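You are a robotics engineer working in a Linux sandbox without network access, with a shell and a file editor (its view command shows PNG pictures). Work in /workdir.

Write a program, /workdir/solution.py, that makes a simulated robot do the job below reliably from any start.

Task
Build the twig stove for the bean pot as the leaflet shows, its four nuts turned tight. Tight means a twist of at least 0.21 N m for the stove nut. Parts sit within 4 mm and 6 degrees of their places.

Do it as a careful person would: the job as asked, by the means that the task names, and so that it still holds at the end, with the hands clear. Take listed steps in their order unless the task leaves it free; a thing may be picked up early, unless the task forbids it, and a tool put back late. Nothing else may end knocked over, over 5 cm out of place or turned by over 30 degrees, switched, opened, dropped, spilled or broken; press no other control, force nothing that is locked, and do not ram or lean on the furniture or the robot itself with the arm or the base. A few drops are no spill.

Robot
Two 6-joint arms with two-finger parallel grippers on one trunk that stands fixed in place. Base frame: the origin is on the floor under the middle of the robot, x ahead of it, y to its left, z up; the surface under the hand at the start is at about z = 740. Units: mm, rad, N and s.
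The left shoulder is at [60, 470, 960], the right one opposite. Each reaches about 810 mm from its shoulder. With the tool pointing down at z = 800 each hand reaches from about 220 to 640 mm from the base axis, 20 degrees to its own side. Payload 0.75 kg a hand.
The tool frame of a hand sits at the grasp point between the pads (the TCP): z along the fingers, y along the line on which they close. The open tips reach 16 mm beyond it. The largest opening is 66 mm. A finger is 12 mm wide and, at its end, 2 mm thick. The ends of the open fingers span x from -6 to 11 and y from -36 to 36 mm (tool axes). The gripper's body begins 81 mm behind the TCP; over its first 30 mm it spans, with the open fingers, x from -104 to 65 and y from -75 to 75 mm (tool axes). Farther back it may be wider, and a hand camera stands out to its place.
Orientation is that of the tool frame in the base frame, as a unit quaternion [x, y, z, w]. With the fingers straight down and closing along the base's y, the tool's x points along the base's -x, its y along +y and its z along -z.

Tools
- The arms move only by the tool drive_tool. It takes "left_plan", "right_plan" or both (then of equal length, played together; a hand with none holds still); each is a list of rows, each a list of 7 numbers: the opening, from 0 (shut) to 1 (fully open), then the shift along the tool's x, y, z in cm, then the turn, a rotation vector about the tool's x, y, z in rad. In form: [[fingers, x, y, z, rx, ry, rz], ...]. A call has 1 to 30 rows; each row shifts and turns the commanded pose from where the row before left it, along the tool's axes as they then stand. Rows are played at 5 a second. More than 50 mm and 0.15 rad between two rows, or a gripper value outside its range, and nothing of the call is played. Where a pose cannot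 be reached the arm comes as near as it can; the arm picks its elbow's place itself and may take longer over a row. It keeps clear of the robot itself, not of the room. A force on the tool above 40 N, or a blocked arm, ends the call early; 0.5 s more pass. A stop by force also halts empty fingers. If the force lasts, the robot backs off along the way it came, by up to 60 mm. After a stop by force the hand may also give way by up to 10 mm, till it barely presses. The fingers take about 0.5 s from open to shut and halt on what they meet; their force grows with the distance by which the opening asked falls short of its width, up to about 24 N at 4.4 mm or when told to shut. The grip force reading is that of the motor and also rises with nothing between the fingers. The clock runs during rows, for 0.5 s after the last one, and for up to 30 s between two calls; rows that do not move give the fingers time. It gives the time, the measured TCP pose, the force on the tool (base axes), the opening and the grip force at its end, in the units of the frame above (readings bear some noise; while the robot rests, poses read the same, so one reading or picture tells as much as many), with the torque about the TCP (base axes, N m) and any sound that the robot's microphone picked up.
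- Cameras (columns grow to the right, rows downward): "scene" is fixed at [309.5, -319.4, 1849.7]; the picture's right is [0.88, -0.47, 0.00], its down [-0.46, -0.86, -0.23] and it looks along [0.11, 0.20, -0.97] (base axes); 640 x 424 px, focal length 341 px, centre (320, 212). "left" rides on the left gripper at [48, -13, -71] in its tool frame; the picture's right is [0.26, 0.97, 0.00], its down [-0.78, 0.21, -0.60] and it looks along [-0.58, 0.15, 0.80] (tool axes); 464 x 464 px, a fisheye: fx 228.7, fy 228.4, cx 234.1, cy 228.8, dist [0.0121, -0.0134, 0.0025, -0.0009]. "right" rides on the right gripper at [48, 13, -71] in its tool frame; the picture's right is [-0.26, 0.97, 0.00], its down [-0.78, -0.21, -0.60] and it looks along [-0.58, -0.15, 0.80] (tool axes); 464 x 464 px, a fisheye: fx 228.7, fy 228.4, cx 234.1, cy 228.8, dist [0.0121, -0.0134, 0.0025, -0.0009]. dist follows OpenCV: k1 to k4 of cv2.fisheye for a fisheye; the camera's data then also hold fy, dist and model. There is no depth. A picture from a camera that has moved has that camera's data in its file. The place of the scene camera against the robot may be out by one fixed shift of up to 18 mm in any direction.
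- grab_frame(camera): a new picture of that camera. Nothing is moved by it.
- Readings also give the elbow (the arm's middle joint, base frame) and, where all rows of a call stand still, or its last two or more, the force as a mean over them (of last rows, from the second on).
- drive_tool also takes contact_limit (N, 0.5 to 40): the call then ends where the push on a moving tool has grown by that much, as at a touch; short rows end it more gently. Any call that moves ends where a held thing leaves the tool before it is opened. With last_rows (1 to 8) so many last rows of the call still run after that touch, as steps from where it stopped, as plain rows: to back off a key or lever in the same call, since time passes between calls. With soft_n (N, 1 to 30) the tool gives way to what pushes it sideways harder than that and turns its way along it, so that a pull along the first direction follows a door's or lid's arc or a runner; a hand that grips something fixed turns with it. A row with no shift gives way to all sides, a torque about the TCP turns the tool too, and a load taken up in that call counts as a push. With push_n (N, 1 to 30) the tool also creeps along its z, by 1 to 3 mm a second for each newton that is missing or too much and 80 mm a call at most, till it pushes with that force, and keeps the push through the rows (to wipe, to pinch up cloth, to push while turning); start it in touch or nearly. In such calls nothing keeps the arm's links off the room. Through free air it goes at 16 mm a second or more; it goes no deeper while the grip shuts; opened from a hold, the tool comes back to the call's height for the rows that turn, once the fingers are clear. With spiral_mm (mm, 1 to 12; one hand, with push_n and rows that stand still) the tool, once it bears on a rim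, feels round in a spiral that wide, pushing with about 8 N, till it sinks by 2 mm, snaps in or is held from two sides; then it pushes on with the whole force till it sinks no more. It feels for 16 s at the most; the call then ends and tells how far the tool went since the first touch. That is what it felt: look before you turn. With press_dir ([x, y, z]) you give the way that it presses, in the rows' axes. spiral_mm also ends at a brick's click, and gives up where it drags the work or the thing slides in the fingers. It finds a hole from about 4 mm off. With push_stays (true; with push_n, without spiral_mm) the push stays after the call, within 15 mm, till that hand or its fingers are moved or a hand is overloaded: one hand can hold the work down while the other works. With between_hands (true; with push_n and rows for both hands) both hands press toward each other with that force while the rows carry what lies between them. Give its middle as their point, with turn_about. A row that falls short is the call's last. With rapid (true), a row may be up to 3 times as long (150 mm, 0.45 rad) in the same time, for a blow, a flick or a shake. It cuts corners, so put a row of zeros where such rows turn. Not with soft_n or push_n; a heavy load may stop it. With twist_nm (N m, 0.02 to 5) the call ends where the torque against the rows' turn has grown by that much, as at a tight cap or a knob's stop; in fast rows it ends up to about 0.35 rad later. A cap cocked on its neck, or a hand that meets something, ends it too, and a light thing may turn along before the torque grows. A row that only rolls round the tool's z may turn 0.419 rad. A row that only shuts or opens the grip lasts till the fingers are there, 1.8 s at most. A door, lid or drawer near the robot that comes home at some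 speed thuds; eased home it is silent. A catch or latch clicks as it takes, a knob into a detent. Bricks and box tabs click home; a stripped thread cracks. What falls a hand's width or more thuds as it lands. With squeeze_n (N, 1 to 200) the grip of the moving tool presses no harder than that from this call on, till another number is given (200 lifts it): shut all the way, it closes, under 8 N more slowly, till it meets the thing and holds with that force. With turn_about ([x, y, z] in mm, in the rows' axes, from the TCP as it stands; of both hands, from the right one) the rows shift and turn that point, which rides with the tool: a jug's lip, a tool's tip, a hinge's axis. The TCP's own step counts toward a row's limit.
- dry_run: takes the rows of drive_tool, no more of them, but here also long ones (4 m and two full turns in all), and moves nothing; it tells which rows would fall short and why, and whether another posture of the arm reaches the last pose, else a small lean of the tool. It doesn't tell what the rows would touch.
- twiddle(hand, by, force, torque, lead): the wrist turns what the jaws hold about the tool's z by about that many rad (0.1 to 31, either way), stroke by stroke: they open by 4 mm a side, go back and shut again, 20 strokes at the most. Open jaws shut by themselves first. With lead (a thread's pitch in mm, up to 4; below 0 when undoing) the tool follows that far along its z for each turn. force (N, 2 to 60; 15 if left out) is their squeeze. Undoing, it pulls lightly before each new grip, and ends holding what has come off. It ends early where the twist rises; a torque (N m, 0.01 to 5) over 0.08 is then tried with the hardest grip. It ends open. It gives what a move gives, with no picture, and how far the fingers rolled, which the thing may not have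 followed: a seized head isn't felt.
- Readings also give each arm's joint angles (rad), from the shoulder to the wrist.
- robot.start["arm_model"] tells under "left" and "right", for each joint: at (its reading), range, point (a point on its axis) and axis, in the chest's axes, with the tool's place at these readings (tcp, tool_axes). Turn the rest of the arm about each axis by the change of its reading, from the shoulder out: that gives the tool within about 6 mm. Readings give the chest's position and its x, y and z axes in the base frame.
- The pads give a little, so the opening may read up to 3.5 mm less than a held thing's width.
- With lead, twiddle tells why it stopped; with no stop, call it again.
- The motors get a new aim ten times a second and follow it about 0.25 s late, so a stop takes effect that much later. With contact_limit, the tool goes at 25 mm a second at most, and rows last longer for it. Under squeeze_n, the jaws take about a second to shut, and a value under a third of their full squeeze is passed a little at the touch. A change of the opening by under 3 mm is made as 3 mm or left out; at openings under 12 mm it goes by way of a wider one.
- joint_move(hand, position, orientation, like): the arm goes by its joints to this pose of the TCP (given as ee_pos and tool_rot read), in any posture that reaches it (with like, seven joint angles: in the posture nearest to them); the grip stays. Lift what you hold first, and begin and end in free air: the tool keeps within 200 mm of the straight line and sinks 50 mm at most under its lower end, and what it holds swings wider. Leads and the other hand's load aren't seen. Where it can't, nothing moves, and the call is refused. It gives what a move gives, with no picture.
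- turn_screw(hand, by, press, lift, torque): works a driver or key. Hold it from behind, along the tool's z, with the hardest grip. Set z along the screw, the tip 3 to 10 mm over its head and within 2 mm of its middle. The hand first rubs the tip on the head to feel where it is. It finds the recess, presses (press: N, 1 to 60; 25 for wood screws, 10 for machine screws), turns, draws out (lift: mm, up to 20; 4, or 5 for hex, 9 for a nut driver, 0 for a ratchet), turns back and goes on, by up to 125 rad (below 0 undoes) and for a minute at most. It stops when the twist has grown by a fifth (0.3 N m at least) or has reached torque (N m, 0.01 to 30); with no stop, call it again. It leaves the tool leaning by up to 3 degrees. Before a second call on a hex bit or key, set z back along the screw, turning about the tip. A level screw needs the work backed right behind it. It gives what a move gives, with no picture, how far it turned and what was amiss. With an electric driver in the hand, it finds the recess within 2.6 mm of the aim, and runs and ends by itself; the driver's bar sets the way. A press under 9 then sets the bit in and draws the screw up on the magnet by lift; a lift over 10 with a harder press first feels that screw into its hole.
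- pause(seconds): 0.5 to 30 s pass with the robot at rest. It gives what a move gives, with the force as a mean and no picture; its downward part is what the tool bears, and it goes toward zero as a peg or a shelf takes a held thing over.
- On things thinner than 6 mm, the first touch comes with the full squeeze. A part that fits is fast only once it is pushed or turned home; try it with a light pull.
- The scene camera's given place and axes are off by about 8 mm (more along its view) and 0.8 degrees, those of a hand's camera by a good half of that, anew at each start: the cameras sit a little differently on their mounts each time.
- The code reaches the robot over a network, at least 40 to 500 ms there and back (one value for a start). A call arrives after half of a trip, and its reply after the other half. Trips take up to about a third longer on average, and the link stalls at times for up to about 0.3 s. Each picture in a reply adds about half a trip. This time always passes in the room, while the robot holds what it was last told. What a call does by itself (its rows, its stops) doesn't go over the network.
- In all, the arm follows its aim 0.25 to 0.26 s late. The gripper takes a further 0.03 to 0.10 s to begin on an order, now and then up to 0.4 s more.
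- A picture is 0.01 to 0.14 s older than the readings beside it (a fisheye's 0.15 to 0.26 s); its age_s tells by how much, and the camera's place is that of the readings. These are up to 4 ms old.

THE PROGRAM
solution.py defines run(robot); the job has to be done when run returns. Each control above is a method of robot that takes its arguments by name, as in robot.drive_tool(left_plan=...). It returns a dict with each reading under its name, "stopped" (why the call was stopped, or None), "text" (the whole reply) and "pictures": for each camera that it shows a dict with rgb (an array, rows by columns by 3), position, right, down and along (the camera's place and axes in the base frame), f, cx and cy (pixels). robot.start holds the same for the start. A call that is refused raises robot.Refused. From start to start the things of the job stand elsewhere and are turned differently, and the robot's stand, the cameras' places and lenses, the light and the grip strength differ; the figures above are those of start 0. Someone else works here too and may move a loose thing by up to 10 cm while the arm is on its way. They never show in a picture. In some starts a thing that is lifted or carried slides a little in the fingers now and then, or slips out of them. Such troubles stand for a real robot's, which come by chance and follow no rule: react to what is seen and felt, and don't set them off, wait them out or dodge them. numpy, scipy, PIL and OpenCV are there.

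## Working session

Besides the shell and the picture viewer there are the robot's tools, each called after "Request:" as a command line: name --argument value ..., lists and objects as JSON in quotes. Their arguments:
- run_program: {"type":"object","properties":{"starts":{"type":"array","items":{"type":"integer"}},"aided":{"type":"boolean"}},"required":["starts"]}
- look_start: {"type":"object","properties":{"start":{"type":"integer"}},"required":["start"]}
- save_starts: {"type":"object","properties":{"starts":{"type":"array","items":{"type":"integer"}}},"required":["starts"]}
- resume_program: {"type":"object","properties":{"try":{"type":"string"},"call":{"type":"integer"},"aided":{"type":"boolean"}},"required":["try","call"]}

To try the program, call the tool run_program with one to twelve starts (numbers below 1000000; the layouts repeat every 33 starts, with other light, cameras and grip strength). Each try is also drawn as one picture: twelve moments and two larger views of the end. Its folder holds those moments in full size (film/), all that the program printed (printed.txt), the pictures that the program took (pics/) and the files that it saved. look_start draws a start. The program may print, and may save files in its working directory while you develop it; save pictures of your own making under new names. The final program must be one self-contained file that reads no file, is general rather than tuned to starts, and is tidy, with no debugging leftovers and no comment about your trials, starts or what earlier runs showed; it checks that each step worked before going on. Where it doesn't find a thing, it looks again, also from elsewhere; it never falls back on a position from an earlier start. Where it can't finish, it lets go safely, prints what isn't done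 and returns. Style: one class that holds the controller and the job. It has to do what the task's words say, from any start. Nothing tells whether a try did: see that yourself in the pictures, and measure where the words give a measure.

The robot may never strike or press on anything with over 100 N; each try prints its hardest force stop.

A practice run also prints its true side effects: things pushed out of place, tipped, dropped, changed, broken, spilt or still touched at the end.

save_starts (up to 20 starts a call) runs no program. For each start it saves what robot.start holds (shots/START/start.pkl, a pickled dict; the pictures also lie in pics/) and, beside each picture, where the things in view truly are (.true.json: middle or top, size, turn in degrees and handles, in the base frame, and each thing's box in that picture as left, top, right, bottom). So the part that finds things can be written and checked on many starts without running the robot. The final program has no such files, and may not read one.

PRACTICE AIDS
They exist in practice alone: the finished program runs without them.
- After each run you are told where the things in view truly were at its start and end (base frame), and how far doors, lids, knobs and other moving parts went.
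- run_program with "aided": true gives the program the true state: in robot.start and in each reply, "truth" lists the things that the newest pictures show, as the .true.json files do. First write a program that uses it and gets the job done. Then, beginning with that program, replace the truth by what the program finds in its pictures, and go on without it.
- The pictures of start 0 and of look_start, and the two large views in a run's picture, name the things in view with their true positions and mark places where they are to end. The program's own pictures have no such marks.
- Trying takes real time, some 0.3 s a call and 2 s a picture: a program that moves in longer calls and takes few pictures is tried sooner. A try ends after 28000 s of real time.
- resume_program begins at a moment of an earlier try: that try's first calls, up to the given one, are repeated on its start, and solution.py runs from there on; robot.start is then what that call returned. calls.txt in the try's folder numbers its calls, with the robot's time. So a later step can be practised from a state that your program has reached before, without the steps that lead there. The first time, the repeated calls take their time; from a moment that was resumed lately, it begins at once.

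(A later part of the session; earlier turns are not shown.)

```bash
cd /workdir/dev; cat src/h_plan.py src/i_handle.py
```

```text
    # ---- planning

    @staticmethod
    def effort(arm, tools, opening, lift, things):
        """How awkward each of these poses of the tool is, with the way up from it; infinite if it can't be had.

        Poses that leave the fingertips too little room are raised a little, in place.
        """
        leeway = np.min([arm.leeway(arm.solve(raised(tools, height))) for height in (0, lift)], 0)
        balls = Hand(opening).balls(arm.sign)
        balls[:, 3] += np.minimum(0.06 * (17 - balls[:, 2]), 7)
        gaps = np.full(len(tools), -10.0)
        reached = (leeway > 0.07) & (tools[:, 2, 2] < -0.3)
        gaps[reached] = clearance(tools[reached], balls, things, 8.0)
        rises = np.where(gaps > -3.5, np.clip(2 - gaps, 0, 4.5), 0)
        tools[:, 2, 3] += rises
        gaps[rises > 0] = clearance(tools[rises > 0], balls, things, 8.0)
        efforts = (40 * np.maximum(0.25 - leeway, 0) ** 2 + 0.03 * (8 - gaps) ** 2 + 0.2 * rises
                   + 2 * (1 + tools[:, 2, 2]) + 8 * tools[:, 2, 1] ** 2)
        return np.where(gaps > 0.3, efforts, np.inf)

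    def grip_efforts(self, part, frame, gape, lift, shunned):
        """The efforts and the tool's poses for the part at this pose, by arm, fold and grip."""
        kind, things = part.kind, self.things(part) + list(shunned)
        tools = np.array([kind.squared(frame) @ kind.folds[:, None] @ kind.grips] * 2)
        efforts = np.zeros(tools.shape[:3])
        for (side, arm), width in itertools.product(enumerate(self.arms), np.unique(kind.widths)):
            chosen = np.broadcast_to(kind.widths == width, efforts.shape[1:])
            some = tools[side, chosen]
            efforts[side, chosen] = self.effort(arm, some, min(width + 2 * gape, 66), lift, things)
            tools[side, chosen] = some
        return efforts + kind.strains, tools

    def taking(self, part, *shunned):
        """The efforts and the tool's poses for taking the part from where it is."""
        return self.grip_efforts(part, part.pose, part.kind.gape, self.depth(part) + 15, shunned)

    def putting(self, part, place, *shunned):
        """The efforts of putting the part there, by arm and grip."""
        return self.grip_efforts(part, raised(place.pose, place.fall), 5, place.entry + 10 - place.fall, shunned)[0].min(1)

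    def depth(self, part):
        """How far the part has to be lifted to be clear of what is around it."""
        heights = np.arange(5, 125, 5)
        gaps = clearance(poses(np.outer(heights, Z), np.eye(3)) @ part.pose, part.shape.balls, self.things(part))
        return heights[np.argmax(gaps > 4.5)]

    def seats(self, kind):
        host = next(part for part in self.parts if part.kind is TOPS) if kind in (NUTS, RESTS) else self.base
        return [Place(host, frame, kind.entry, kind.fall, 0.0) for frame in kind.seats]

    def vacant(self, kind):
        fitted = [part for part in self.parts if part.kind is kind and part.fitted]
        return [seat for seat in self.seats(kind) if not any(map(seat.has, fitted))]

    def loose(self, *kinds):
        return [part for part in self.parts if part.kind in kinds and not part.fitted]

    def holder(self, part):
        return next((arm for arm in self.arms if arm.load is part), None)

    def free_spots(self, part, things):
        """A few places on the board or the table, in the board's frame, with room for the part and the fingers."""
        reach = part.shape.radius + 18 if part.kind.small else part.shape.bounds[1, 0] + 8
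        spots = grid(-260, 140, -420, 420, 8)
        spots[(np.abs(spots[:, :2]) + 26 > BOARD.bounds[1, :2]).any(1), 2] = TABLE - BOARD_TOP
        places, span = carry(self.board.pose, spots), np.linspace(-reach, reach, 9)
        room = np.array(list(itertools.product(span, span, (6, 15), [0])))
        free = (clearance(poses(places, np.eye(3)), room, things, 5.0) > 3) & (places[:, 0] > 195 + reach)
        handy = [(300, 0, TABLE), (360, -170, TABLE), (360, 170, TABLE), part.middle] if free.any() else []
        return [spots[free][index] for index in {norm(places[free] - point).argmin() for point in handy}]

    def parkings(self, part, *shunned):
        """The places where the part can be left for the other hand, or for another grip."""
        kind, things = part.kind, self.things(part) + list(shunned)
        slots = self.seats(kind) + self.seats(FRONTS) * (kind is WALLS) if kind is self.step is not NUTS else []
        places = ([Place(self.board, rack, 0 if kind in (PANS, GRATES, TOPS) else 18) for rack in kind.racks]
                  + [Place(slot.host, slot.frame, kind.entry, kind.fall) for slot in slots]
                  + [Place(self.board, pose(spot) @ poise) for spot in self.free_spots(part, things) for poise in kind.poises])
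        others = [thing.middle for thing in things if thing.kind is kind or thing.kind is FRONTS]
        return [place for place in places if clearance(place.pose[None], part.shape.balls, things)[0] > -2
                and all(norm(other - carry(place.pose, part.shape.middle)) > 12 for other in others)]

    def relays(self, part, seat):
        """The seat and the parking places, with the effort of the rest of the way from each."""
        places = [seat] + self.parkings(part)
        efforts = np.array([self.putting(part, place).ravel() for place in places])
        links = (efforts[:, None] + efforts).min(2) + RELAY_EFFORT
        onward = np.array([place.onward for place in places])
        for _ in range(3):
            onward = np.minimum(onward, (links + onward).min(1))
        for place, effort in zip(places, onward):
            place.onward = effort
        return places

    def next_pair(self, parts, seats):
        """The part to fit next and its seat, of like parts that are shared out among the seats at the least effort."""
        for part, seat in itertools.product(parts, seats):
            if seat.has(part):
                return part, seat
        takes = [self.taking(part)[0].min(1) for part in parts]
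        puts = [self.putting(parts[0], seat) for seat in seats]
        efforts = np.array([[min((take + put).min(), min(take.min(), 15) + min(put.min(), 15) + RELAY_EFFORT)
                             - 100 * (part is self.in_work) for take in takes] for put in puts])
        row, column = min(zip(*linear_sum_assignment(efforts)), key=lambda pair: efforts[pair])
        return parts[column], seats[row]

    def first_move(self, part, places):
        """The effort, the arm, its pose and its grip's width for the best way by one of these places."""
        efforts, tools = self.taking(part)
        efforts = efforts + np.min([self.putting(part, place) + place.onward for place in places], 0)[:, None]
        efforts += self.setbacks * self.random.random((2, 1, efforts.shape[2]))
        side, fold, grip = np.unravel_index(efforts.argmin(), efforts.shape)
        return efforts.min(), self.arms[side], tools[side, fold, grip], part.kind.widths[grip]

    # ---- taking and putting

    def find_again(self, arm, part, shift, turn):
        """Measures the pose of a loose part anew from close by."""
        spread = doubt((shift, shift, 0.6 * shift), turn, inverse(part.pose) @ pose(part.middle))
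        match = self.locate(self.look(arm), part, part.pose, spread)
        self.note('again', part.kind.name, match.share, match.length, match.surprise, show(inverse(part.pose) @ match.pose)) #DEV
        if match.share < 0.35:
            raise Setback(f"the {part.kind.name} is not where it was")
        part.pose = match.pose

    def check_hold(self, arm, picture, turn=5):
        """Measures how the hand holds its load, which may slide, and turn by some degrees, between the pads."""
        part, pinch = arm.load, arm.grip @ pose(PINCH)
        loose = part.kind is TOPS
        slips = [to_change(pose(-PINCH) @ arm.hold @ pinch) * [1, 0, 1, loose, 1, loose]]
        slips += [np.r_[0 * Y, angle * DEG * Y] for angle in (-40, -20, 0, 20, 40) if self.setbacks]
        guess, *others = (arm.tool @ pose(PINCH) @ from_change(slip) @ inverse(pinch) for slip in slips)
        spread = doubt((2.5, 0.4, 2.5), (4, 5, 3) if loose else (0.8, turn, 0.6), pinch)
        match = self.locate(picture, part, guess, spread, *others)
        self.note('hold', arm.width, match.share, int(match.length), match.surprise, show(pose(-PINCH) @ inverse(arm.tool) @ match.pose @ pinch)) #DEV
        if match.share < 0.3:
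            raise Setback(f"the {part.kind.name} does not sit in the hand as it did")
        part.pose, arm.hold = match.pose, inverse(arm.tool) @ match.pose

    def sight(self, picture, place):
        """The pose of the place as the picture shows it, by its host or, if that is hidden, by the board."""
        for mark in (place.host, self.board):
            match = self.drift(picture, mark)
            if match.length > 300 and match.share > 0.4:
                return match.pose @ inverse(mark.pose) @ place.pose
            if match.length > 300 and mark is not self.board:
                raise Setback("the stove is not where it was")
        return place.pose

    def inspect(self, arm, part, place):
        """Checks that the part is in its place; gives the place's pose as the arm sees it, and the part's offset."""
        picture, play = self.look(arm), 3.5 * (part.kind is NUTS)
        frame = self.sight(picture, place)
        spread = doubt((1.5, 1.5, 1.5 + play / 2), 3 if part.kind.small else 0.5, pose(part.shape.middle))
        match = Fit([picture], part.shape, frame @ pose(play * Z), spread, self.screens(picture, part)).best()
        self.mark(picture, part.shape, match) #DEV
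        self.say('seated', part.kind.name, match.share, match.surprise, show(inverse(frame) @ match.pose)) #DEV
        if match.share < 0.4 or match.surprise > 20:
            raise Setback(f"the {part.kind.name} is not where it was put")
        return frame, carry(inverse(frame), match.pose[:3, 3])

    def grasp(self, arm, tool, width, name):
        """Comes down to this pose of the tool, and shuts the fingers on a thing of this width."""
        self.settle(arm, raised(tool, 20), PINCH, (2.5, 2.5, 5))
        self.settle(arm, tool, PINCH, (1.5, 1.5, 2))
        self.set_fingers(arm, 0, squeeze_n=200)
        self.note('gripped', arm.width, width) #DEV
        if not -3.5 < arm.width - width < 2.5 or arm.width < 0.6:
            raise Setback(f"the fingers did not get the {name}")

    def take(self, arm, part, tool, width):
        """Grips the part at this pose of the tool and lifts it clear."""
        lift, grip = self.depth(part) + 12, inverse(part.pose) @ tool
        self.travel(arm, raised(tool, 28), min(width + 2 * part.kind.gape, 66))
        self.find_again(arm, part, 4, 5 if part.kind.small else 1.5)
        if norm((part.pose @ grip - tool)[:3, 3]) > 12:
            raise Setback(f"the {part.kind.name} has moved")
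        self.grasp(arm, part.pose @ grip, width, part.kind.name)
        arm.load, arm.grip, arm.hold = part, grip, inverse(arm.tool) @ part.pose
        self.slide(arm, raised(arm.tool, lift), 6, rest=1)
        self.check_hold(arm, self.look(arm))

    def aim(self, arm, place, fold, turn=2):
        """The tool's pose that has the load in its place, by a fresh look."""
        picture = self.look(arm)
        self.check_hold(arm, picture, turn)
        return self.sight(picture, place) @ fold @ inverse(arm.hold)

    @staticmethod
    def astray(arm, place, tool):
        """How far the load's foot is above its place, at the most, and how far it is beside it."""
        (x0, y0, z0), (x1, y1, _) = arm.load.shape.bounds
        foot = carry(arm.hold, [(0, 0, 0)] if arm.load.kind.round else list(itertools.product((x0, x1), (y0, y1), [z0])))
        misses = carry(arm.tool, foot) - carry(tool, foot)
        return (misses @ place.up).max(), norm(np.cross(misses, place.up)).max()

    def lower(self, arm, place, tool, start, end):
        """Lowers the load from one height over its place to another; if it meets something, rubs it round on that."""
        foot = arm.hold[:3, 3]
        for wanted in np.arange(start - 3, end - 9, -3):
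            self.slide(arm, place.over(tool, wanted))
            miss = carry(tool, foot) - carry(arm.tool, foot)
            height = -miss @ place.up
            self.note('lower', wanted, miss, arm.force) #DEV
            if height < end + 1.5:
                return
            if height > wanted + 6:
                break
            arm.trim = np.clip(arm.trim + 0.5 * (miss + height * place.up), -9, 9)
        if place.entry:
            self.rub(arm, place.over(tool, height - 6))

    def rub(self, arm, tool):
        """Moves round this pose of the tool in a spiral."""
        shares = np.linspace(0, 1, 28)
        spiral = np.interp(shares, (0, 0.75, 1), (1, 4, 0)) * np.exp(7j * np.pi * shares)
        shifts = poses(np.c_[spiral.real, spiral.imag, 0 * shares] + arm.trim, np.eye(3))
        self.play(arm, arm.solve(shifts @ tool), rest=1)
        self.note('rubbed', (tool - arm.tool)[:3, 3], arm.force) #DEV

    def insert(self, arm, place, fold):
        """Brings the load down into its place."""
        tool, inside = self.aim(arm, place, fold, 5), max(place.entry - 9, place.fall)
        for attempt in range(5):
            self.settle(arm, place.over(tool, place.entry + 8), arm.hold[:3, 3], (1.2, 1.2, 4))
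            tool = self.aim(arm, place, fold, 5 if attempt else 2)
            self.lower(arm, place, tool, place.entry + 8, inside)
            tool = self.aim(arm, place, fold)
            height, aside = self.astray(arm, place, tool)
            self.note('in', attempt, height, aside, rotation_vector(tool @ inverse(arm.tool)) / DEG) #DEV
            if place.fall + 2.5 < height < place.entry - 3:
                self.slide(arm, place.over(tool, place.fall + 3), 5)
                self.lower(arm, place, tool, place.fall + 3, place.fall)
                tool = self.aim(arm, place, fold)
                height, aside = self.astray(arm, place, tool)
                self.note('down', attempt, height, aside, rotation_vector(tool @ inverse(arm.tool)) / DEG) #DEV
            if height < place.fall + 4.5 and aside < (5 if place.entry else 10):
                self.say('inserted', arm.load.kind.name, attempt, height, aside) #DEV
                return
        raise Setback(f"the {arm.load.kind.name} does not go into its place")

    def withdraw(self, arm):
        self.play(arm, self.pace(arm, arm.rise(arm.target, arm.tool_at(arm.target)[2, 3] + 38), 8), rest=1)

    def let_go(self, arm):
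        """Opens the fingers a little, if they are shut, and draws them up."""
        arm.load = None
        if not arm.opening:
            self.set_fingers(arm, min(max(arm.width + 11, 14), 66))
        self.withdraw(arm)

    def put(self, arm, places):
        """Puts the load in the best of these places, and checks that it stays there."""
        part, options = arm.load, []
        for place in places:
            tools = place.over(place.pose, place.fall) @ part.kind.folds @ inverse(arm.hold)
            efforts = self.effort(arm, tools, min(arm.width + 10, 66), place.entry + 10 - place.fall, self.things())
            options.append((efforts.min() + place.onward, place, part.kind.folds[efforts.argmin()]))
        effort, place, fold = min(options, key=lambda option: option[0])
        self.note('put', effort) #DEV
        if np.isinf(effort):
            raise Setback(f"the {part.kind.name} can't be put down as it is held")
        self.travel(arm, place.over(place.pose, place.entry + 14) @ fold @ inverse(arm.hold))
        self.checkpoint('hover') #DEV
        self.note('joints', arm.joints) #DEV
        self.insert(arm, place, fold)
        self.let_go(arm)
        part.pose = place.pose
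        if place.host is self.board:
            self.find_again(arm, part, 4, 5)
        else:
            self.inspect(arm, part, place)

    def move(self, part, places):
        """Takes the part, unless a hand has it already, and puts it in the best of these places."""
        self.in_work, arm = part, self.holder(part)
        if arm is None:
            effort, arm, tool, width = self.first_move(part, places)
            self.say('move', part.kind.name, effort, arm.side, len(places)) #DEV
            if np.isinf(effort):
                raise Setback(f"no hand can take the {part.kind.name} to its place")
            self.take(arm, part, tool, width)
        self.put(arm, places)

    # ---- turning the nuts

    def stroke(self, seat):
        """The arm and the tool's poses for the best clockwise stroke about the stud of this seat."""
        options = []
        for arm, grip in itertools.product(self.arms, NUTS.grips[NUTS.grips[:, 2, 2] < -0.6]):
            tools = seat.over(seat.pose, 2) @ spins(36)[::-1] @ grip
            efforts = self.effort(arm, tools.copy(), 42, 25, self.things(*self.loose(NUTS)))
            for count in (4, 6, 8, 10, 12, 15, 20, 29):
                arcs = (np.arange(36)[:, None] + np.arange(count)) % 36
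                arc = arcs[efforts[arcs].max(1).argmin()]
                options.append((efforts[arc].max() + 3 * (1 + grip[2, 2]) + 15 / count, arm, tools[arc]))
        effort, arm, tools = min(options, key=lambda option: option[0])
        self.say('stroke', effort, arm.side, len(tools), np.arccos(-tools[0, 2, 2]) / DEG) #DEV
        if np.isinf(effort):
            raise Setback("no hand can turn the nut")
        return arm, tools

    def tighten(self, nut, seat):
        """Turns the nut down, stroke by stroke, till the twist is enough."""
        arm, tools = self.stroke(seat)
        self.travel(arm, seat.over(tools[0], 25), 42)
        frame, offset = self.inspect(arm, nut, seat)
        tools = frame @ pose(offset * [1, 1, 0]) @ inverse(seat.pose) @ tools
        self.settle(arm, tools[0], PINCH, (2, 2, 2))
        bites = 0
        for _ in range(int(36 * (max(offset[2], 0) + 1.5) / (len(tools) - 1)) + 3):
            path = self.pace(arm, arm.solve(pose(arm.trim) @ tools), 30 if bites else 105)
            arm.opening = 0
            bites = bites + 1 if self.play(arm, [arm.target, *path], rapid=True, twist_nm=TIGHT) else 0
            if not 22 < arm.width < 31:
                raise Setback("the fingers did not get the nut on its stud")
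            done = norm(arm.solve(tools) - arm.joints).argmin()
            self.note('stroked', bites, done, arm.width, np.array(self.robot.last[arm.side + '_torque'])) #DEV
            if bites == 2:
                self.let_go(arm)
                self.swing(arm, arm.target)
                if self.inspect(arm, nut, seat)[1][2] > 2:
                    raise Setback("the nut binds before it is down")
                return
            arm.opening = 42
            back = [arm.target, *arm.solve(pose(arm.trim) @ tools[done::-1])]
            self.play(arm, [arm.target, *self.pace(arm, back, 125)], rapid=True)
            if bites:
                self.swing(arm, arm.target)
            miss = carry(tools[0], PINCH) - carry(arm.tool, PINCH)
            self.note('    back', miss) #DEV
            arm.trim = np.clip(arm.trim + 0.3 * miss, -9, 9)
        raise Setback("the nut does not get tight")
```

```bash
cd /workdir/dev; cat src/j_job.py src/e_arm.py
```

```text
    # ---- getting the base within reach

    def haul(self):
        """The shift that brings the base within easy reach, as far as the board allows; none if it would be slight."""
        rim = carry(inverse(self.board.pose) @ self.base.pose, BASE.balls[:, :3])
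        excess = max(self.base.pose[0, 3] - 445, self.seats(BARS)[0].pose[0, 3] - 430)
        length = min(excess, rim[:, 0].min() - BOARD.bounds[0, 0])
        return -X * length * (length > 20)

    def make_room(self):
        """Sets aside the small parts that the base would run into, or that the stove would hem in."""
        way = self.haul()
        stove = Thing(STOVE, pose(way) @ self.base.pose)
        sweep = [Thing(STOVE, stove.pose @ turned(Z * side * norm(way) / 600)) for side in SIDES]
        for part in self.loose(NUTS, RESTS, BARS):
            gap = clearance(part.pose[None], part.shape.balls, sweep, 100.0)[0]
            if (self.holder(part) or gap < 10 * way.any()
                    or gap < 100 and self.taking(part, *sweep)[0].min() > self.taking(part)[0].min() + 3):
                places = self.parkings(part, *sweep)
                for place in places:
                    place.onward = self.putting(part, place, *sweep).min() + 3 * (1 - place.pose[2, 2])
                self.move(part, places)

    def draw_base(self):
        """Drags the base toward the robot by one of its sockets, if it stands too far off."""
        way, options = self.haul(), []
        if not way.any():
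            return
        self.in_work = self.base
        for arm in self.arms:
            tools = self.base.pose @ SOCKET_GRIPS
            efforts = (self.effort(arm, pose(way) @ tools, 38, 28, self.things(self.base))
                       + self.effort(arm, tools, 38, 28, self.things()))
            options.append((efforts.min(), arm, tools[efforts.argmin()]))
        effort, arm, tool = min(options, key=lambda option: option[0])
        self.say('draw', way, effort, arm.side) #DEV
        if np.isinf(effort):
            raise Setback("no hand can take hold of the base")
        self.travel(arm, raised(tool, 28), 38)
        tool = self.sight(self.look(arm), Place(self.base, inverse(self.base.pose) @ tool))
        self.grasp(arm, tool, 18, "base")
        start, before = arm.tool, self.base.pose
        for share in (0.3, 0.5, 0.75, 1, 1):
            goal = arm.solve(pose(share * way) @ start) + arm.target - arm.joints
            self.play(arm, self.pace(arm, [arm.target, goal], 8))
            self.base.pose = pose((arm.tool - start)[:3, 3] * [1, 1, 0]) @ before
            self.note('drawn', (arm.tool - start)[:3, 3], arm.width, arm.force) #DEV
        self.play(arm, self.pace(arm, [arm.target, arm.joints], 12))
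        self.let_go(arm)
        self.find_stove()

    # ---- the job

    def fit_next(self):
        """Fits one more part of the present step."""
        kind = self.step
        if not self.loose(kind):
            self.search([kind] * len(self.vacant(kind)), [], 6)
        if not self.loose(kind):
            raise Setback(f"no {kind.name} was found")
        part, seat = self.next_pair(self.loose(kind), self.vacant(kind))
        self.in_work = part
        for _ in range(4):
            if not seat.has(part):
                direct = not self.holder(part) and self.first_move(part, [seat])[0] < 1.5 * RELAY_EFFORT
                self.move(part, [seat] if direct else self.relays(part, seat))
        if not seat.has(part):
            raise Setback(f"the {kind.name} gets no nearer to its place")
        if kind is NUTS:
            self.checkpoint('nut on') #DEV
            self.tighten(part, seat)
        part.pose, part.fitted, self.in_work = seat.pose, True, None
        self.checkpoint('fitted ' + kind.name) #DEV

    def recover(self):
        """Gets the hands free after a setback, and looks where the work is now."""
        for arm in self.arms:
            if not arm.parked:
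                self.play(arm, self.pace(arm, [arm.target, arm.joints], 12), rest=2)
                if arm.load and arm.width > 0.6:
                    self.withdraw(arm)
                else:
                    self.let_go(arm)
                self.swing(arm, arm.target)
        work = self.in_work
        if work and gap_at(work.middle, [Thing(STOVE, self.base.pose)]) < 60:
            self.find_stove()
        if work in self.parts and not self.holder(work):
            self.find_part(work)

    def persist(self, action, tries):
        """Does a piece of the job, afresh after each setback; tells whether it came off."""
        for self.setbacks in range(tries):
            try:
                if self.setbacks:
                    self.recover()
                action()
                return True
            except (Setback, self.robot.Refused) as setback:
                self.note('SETBACK', setback) #DEV
                print(f"Setback: {setback}")
        return False

    def finish(self):
        """Puts down what a hand may still hold, and takes both hands clear."""
        self.in_work = None
        for arm in self.arms:
            if arm.load and not self.setbacks:
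                self.put(arm, [Place(place.host, place.frame, place.entry, place.fall, 0.0)
                               for place in self.parkings(arm.load)])
            elif arm.load:
                tools = np.array([raised(arm.tool, -drop) for drop in range(0, 400, 2)])
                self.slide(arm, tools[np.argmax(clearance(tools, arm.balls(), self.things()) < 2)], 6)
                self.let_go(arm)
            self.park(arm)

    def build(self):
        """Does the whole job, and prints how it ended."""
        undone = [kind for kind in STEPS for _ in kind.seats]
        if self.persist(self.get_bearings, 3):
            self.checkpoint('searched') #DEV
            if not (self.persist(self.make_room, 4) and self.persist(self.draw_base, 3)):
                self.persist(self.recover, 2)
                self.persist(self.finish, 3)
            self.checkpoint('drawn') #DEV
            undone = self.assemble(undone)
        self.persist(self.finish, 4)
        print(f"Not fitted: {', '.join(kind.name for kind in undone)}." if undone else "The stove is built.")

    def assemble(self, kinds):
        """Fits such parts in turn, till one fails; gives the kinds of those that are left."""
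        for index, self.step in enumerate(kinds):
            if not self.persist(self.fit_next, 8):
                return kinds[index:]
        return []


def run(robot):
    StoveBuilder(robot).build()
# -------------------------------------------------------------------------------------- arms

class Hand:
    """The gripper at a given opening, in the tool frame."""

    EDGES = [((8.52, 0.97, 19.14), (19.09, 24.47, -34.31), 40), ((-0.9, 0.02, 17.08), (-24.04, 6.25, -48.32), 40),
             ((9.31, 0.04, 16.88), (-0.9, 0.02, 17.08), 8), ((9.31, 0.04, 16.88), (19.18, 6.14, -37.4), 20),
             ((2.65, 1.92, -0.66), (-15.69, 6.91, -52.02), 25), ((2.65, 1.92, -0.66), (10.57, 5.89, -40.8), 20)]
    SCREWS = [(12.45, 8.07, -61.2), (0.57, 7.9, -61.22), (-11.19, 7.68, -61.25)]
    TIP = np.array([(9.3, 0, 17), (9.3, 2, 17), (-1, 0, 17), (-1, 2, 17)])
    KNEE = np.array([(19.5, 6, -38), (19.5, 25.5, -37), (-21, 5.5, -38), (-21, 25.5, -37)])
    ROOT = np.array([(x, y, z) for x in (-26, 19.5) for y in (6.5, 26.5) for z in (-50, -80)])
    BULGE = np.array([(18 + 11 * np.cos(angle), y, -48.5 + 11 * np.sin(angle))
                      for angle in np.linspace(-2, 2, 11) for y in (6.3, 26.5)])

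    def __init__(self, opening):
        self.opening = opening

    def both(self, points):
        return [(points + Y * self.opening / 2) * [1, side, 1] for side in SIDES]

    def outline(self, eye):
        """The edges of the fingers that show to the hand's own camera."""
        points, runs = [], []
        for start, end, count in self.EDGES:
            points.append(start + np.linspace(0.04, 0.9, count)[:, None] * np.subtract(end, start))
            runs.append(np.tile(np.subtract(end, start) / count, (count, 1)))
        outward = np.array([rotation(Y * index * np.pi / 4)[0] for index in range(8)])
        for screw in self.SCREWS:
            points.append(screw + 0.9 * outward)
            runs.append(np.cross(Y, outward))
        runs = np.vstack(runs)
        return np.vstack(self.both(np.vstack(points))), np.vstack([runs * [1, side, 1] for side in SIDES])

    def hides(self, points, eye):
        return np.zeros(len(points), bool)

    def pieces(self):
        """Corners of convex pieces that cover the fingers."""
        pieces = (np.vstack([self.TIP, self.KNEE]), np.vstack([self.KNEE, self.ROOT]), self.BULGE)
        return [finger for piece in pieces for finger in self.both(piece)]

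    def fingers(self):
        """The fingers as a stack of boxes."""
        layers = [self.TIP + share * (self.KNEE - self.TIP) for share in (0, 0.1, 0.2, 0.35, 0.5, 0.75, 1)]
        pieces = [np.vstack(pair) for pair in zip(layers, layers[1:] + [np.vstack([self.ROOT, self.BULGE])])]
        return Shape([np.c_[finger.min(0), finger.max(0)] for piece in pieces for finger in self.both(piece)])

    def balls(self, camera_side):
        """Balls (x, y, z, radius) that cover the fingers, the gripper's body, the camera and the wrist."""
        balls = []
        for share in (0, 0.07, 0.15, 0.25, 0.38, 0.54, 0.74, 1):
            corners = self.TIP + share * (self.KNEE - self.TIP)
            radius = (corners[1, 1] - corners[0, 1]) / 2
            row = np.linspace(corners[:2].mean(0) - 0.7 * radius * X, corners[2:].mean(0) + 0.7 * radius * X, 3)
            balls += [(*centre, radius) for centre in np.vstack(self.both(row - Z))]
        balls += [(*centre, 16) for centre in np.vstack(self.both(np.array([(-14, 16, -58), (16, 16, -54)])))]
        balls += [(x, y, -87, 15) for x in (-12, 10) for y in np.linspace(-64, 64, 9)]
        balls += [(55, 15 * camera_side, -79, 15), (34, 12 * camera_side, -85, 10)]
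        balls += [(x, y, z, 15) for x, z in ((-48, -122), (-76, -119), (-98, -109)) for y in (-12, 12)]
        balls += [(0, 0, -115, 30)] + [(0, 0, z, 45) for z in (-150, -180, -210)]
        return np.array(balls)


class Arm:
    """One arm: its geometry, what has been learnt of its errors, and its latest readings.

    The six joints are waist, shoulder, elbow, forearm roll, wrist pitch and wrist roll. To get them
    to their `target`, their `command` allows for sag and runs ahead by a `lead` against friction.
    `trim` shifts the tool's goals by as much as it still misses them.
    """

    UPPER, CRANK, FORE, HAND = 305.85, 0.19595, 300.0, 199.8
    LOW = np.array([-2.4, -0.21, 0.36, -2.9, 0.3, -2.95])
    HIGH = np.array([2.4, 1.19, 2.8, 2.9, 2.16, 2.95])
    MOUNT = pose((48.3, 12.9, -70.6), Rotation.from_matrix(
        [[-0.25668, -0.77553, -0.57677], [0.9665, -0.20576, -0.15345], [0.00033, -0.59684, 0.80236]]).as_matrix())
    LINK = Shape(rods=[(0, 0, 45, -40, 300)])
    ERROR_SPREAD = np.array([0.02, 0.03, 0.03, 0.04, 0.04, 0.08, 0.015, 0.015, 0.015, 0.015])

    def __init__(self, side):
        self.side = side
        self.sign = 1 if side == "right" else -1
        self.signs = np.array([self.sign, 1, 1, self.sign, 1, self.sign])
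        self.shoulder = np.array([60, -470 * self.sign, 960.0])
        self.mount = np.diag([1, self.sign, 1, 1]) @ self.MOUNT @ np.diag([self.sign, 1, 1, 1])
        self.errors = np.zeros(10)
        self.joints = self.target = self.lead = self.command = np.zeros(6)
        self.trim = np.zeros(3)
        self.width = self.opening = 66.0
        self.force = np.zeros(3) #DEV
        self.load = self.grip = self.hold = None
        self.home, self.parked = pose((355, -455 * self.sign, 965), DOWN), True
        self.elbow_room = np.inf

    def links(self, joints):
        """The frames of the six joints and of the tool, by the drawings."""
        frame, frames = pose(self.shoulder), []
        reaches = (0, 0, self.UPPER, self.FORE, 0, 0)
        for axis, reach, angle in zip((Z, Y, Y, Z, Y, Z), reaches, joints + self.CRANK * np.array([0, 1, -1, 0, 0, 0])):
            frame = frame @ pose(Z * reach, rotation(axis * angle))
            frames.append(frame)
        return frames + [frame @ pose(Z * self.HAND)]

    def jacobian(self, joints, point=(0, 0, 0)):
        """How a point of the tool shifts, and the tool turns, with each joint."""
        *frames, tool = self.links(joints)
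        axes = np.array([frame[:3, column] for frame, column in zip(frames, (2, 1, 1, 2, 1, 2))])
        return np.hstack([np.cross(axes, carry(tool, point) - np.array(frames)[:, :3, 3]), axes]).T

    def burden(self, joints):
        """Roughly how hard the arm's weight turns each joint, in parts of the most that it can."""
        _, shoulder, elbow, roll, pitch, _ = joints.T
        level, steep = np.sin(shoulder + elbow), np.cos(shoulder + elbow)
        on_elbow = level + 0.3 * (steep * np.sin(pitch) * np.cos(roll) + level * np.cos(pitch))
        return np.array([0 * level, 0.8 * np.sin(shoulder + self.CRANK) + 0.5 * on_elbow, on_elbow,
                         -level * np.sin(pitch) * np.sin(roll),
                         level * np.cos(pitch) * np.cos(roll) + steep * np.sin(pitch), 0 * level]).T

    def bend(self, joints):
        """By how much the joints truly stand beyond their readings."""
        return self.errors[:6] + np.r_[0, self.errors[6:], 0] * self.burden(joints)

    def tool_at(self, joints):
        return self.links(joints + self.bend(joints))[-1]

    @property
    def tool(self):
        return self.tool_at(self.joints)

    def tools_at(self, path):
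        return np.array([self.tool_at(joints) for joints in path])

    def bulk(self):
        """The arm and its hand as things that can be in the way."""
        _, upper, fore, *_, tool = self.links(self.joints + self.bend(self.joints))
        return [Thing(self.LINK, upper), Thing(self.LINK, fore), Thing(GRIPPER, tool),
                Thing(Hand(self.width).fingers(), tool)]

    def balls(self):
        """Balls in the tool's frame that cover the hand and what it holds."""
        balls = Hand(max(self.width, self.opening)).balls(self.sign)
        if self.load:
            balls = np.vstack([balls, self.load.shape.balls @ self.hold.T + np.r_[self.hold[:3, 3], 0]])
        return balls

    def solve(self, tools):
        """The joint readings for one or more true poses of the tool; the elbow is straight if they are too far."""
        wrist = self.wrist(tools)
        cosine = np.clip((norm(wrist) ** 2 - self.UPPER ** 2 - self.FORE ** 2) / (2 * self.UPPER * self.FORE), -1, 1)
        waist, elbow = np.arctan2(wrist[..., 1], wrist[..., 0]), np.arccos(cosine)
        shoulder = (np.arctan2(norm(wrist[..., :2]), wrist[..., 2])
                    - np.arctan2(self.FORE * np.sin(elbow), self.UPPER + self.FORE * cosine))
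        rest = Rotation.from_euler("zy", -np.stack([waist, shoulder + elbow], -1)).as_matrix() @ tools[..., :3, :3]
        true = np.stack([waist, shoulder - self.CRANK, elbow + self.CRANK, np.arctan2(rest[..., 1, 2], rest[..., 0, 2]),
                         np.arccos(np.clip(rest[..., 2, 2], -1, 1)), np.arctan2(rest[..., 2, 1], -rest[..., 2, 0])], -1)
        return true - self.bend(true - self.bend(true))

    def wrist(self, tools):
        return tools[..., :3, 3] - self.HAND * tools[..., :3, 2] - self.shoulder

    def rise(self, joints, height):
        """The joints' way straight up to this height; it bends inward rather than straighten the elbow."""
        tool = self.tool_at(joints)
        climb = height - tool[2, 3]
        if climb < 1:
            return [joints]
        tools = np.array([raised(tool, step) for step in np.linspace(0, climb, int(climb / 20) + 2)[1:]])
        wrists, reach = self.wrist(tools), max(592, norm(self.wrist(tool)))
        excess = norm(wrists[:, :2]) - np.sqrt(reach ** 2 - wrists[:, 2] ** 2)
        tools[:, :2, 3] -= unit(wrists[:, :2]) * np.maximum(excess, 0)[:, None]
        return [joints, *np.clip(self.solve(tools), self.LOW + 0.04, self.HIGH - 0.04)]

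    def leeway(self, joints):
        """How far the joints are from the nearest of their limits, or from taking the elbow to the wall."""
        outward = -self.sign * np.sin(joints[..., 0]) * (100 + self.UPPER * np.sin(joints[..., 1] + self.CRANK))
        limits = np.minimum((joints - self.LOW) * [1, 1, 0.45, 1, 1, 1], self.HIGH - joints).min(-1)
        return np.minimum(limits, (self.elbow_room - outward) / 150)

    def sag(self, joints):
        """How far each joint's command has to stand off to bear the weight of the arm and its load."""
        loaded = 4e-6 * self.load.kind.weight * self.jacobian(joints)[2] if self.load else 0
        return loaded - np.array([0, 0.02, 0.007, 0.005, 0.005, 0]) * self.burden(joints)

    def slack(self, joints):
        """How far each joint's command has to run ahead to overcome its friction."""
        return (np.array([2.5, 5, 4, 3, 4, 1.5]) + np.array([0, 10, 4, 2, 2, 0]) * np.abs(self.burden(joints))) / 1000

    def read(self, reply):
        """Takes in the readings; the tool's position is read more finely than the joints."""
        joints = np.delete(reply[f"{self.side}_joint angles"], 2) * self.signs
        miss = reply[f"{self.side}_ee_pos"] - self.links(joints)[-1][:3, 3]
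        joints = joints + np.linalg.pinv(self.jacobian(joints)[:3]) @ miss
        self.joints, self.width = joints, reply[f"{self.side}_width"]
        self.force = np.array(reply[f"{self.side}_ft_force"]) #DEV
        if self.load:
            self.load.pose = self.tool @ self.hold

    def commands(self, path):
        """Moves the target along the path, and gives the commands that make the joints follow it."""
        result = []
        for joints in path:
            slack = self.slack(joints)
            self.target, self.lead = joints, np.clip(self.lead + 4 * (joints - self.target), -slack, slack)
            result.append(np.clip(joints + self.sag(joints) + self.lead, self.LOW, self.HIGH))
        return result
```

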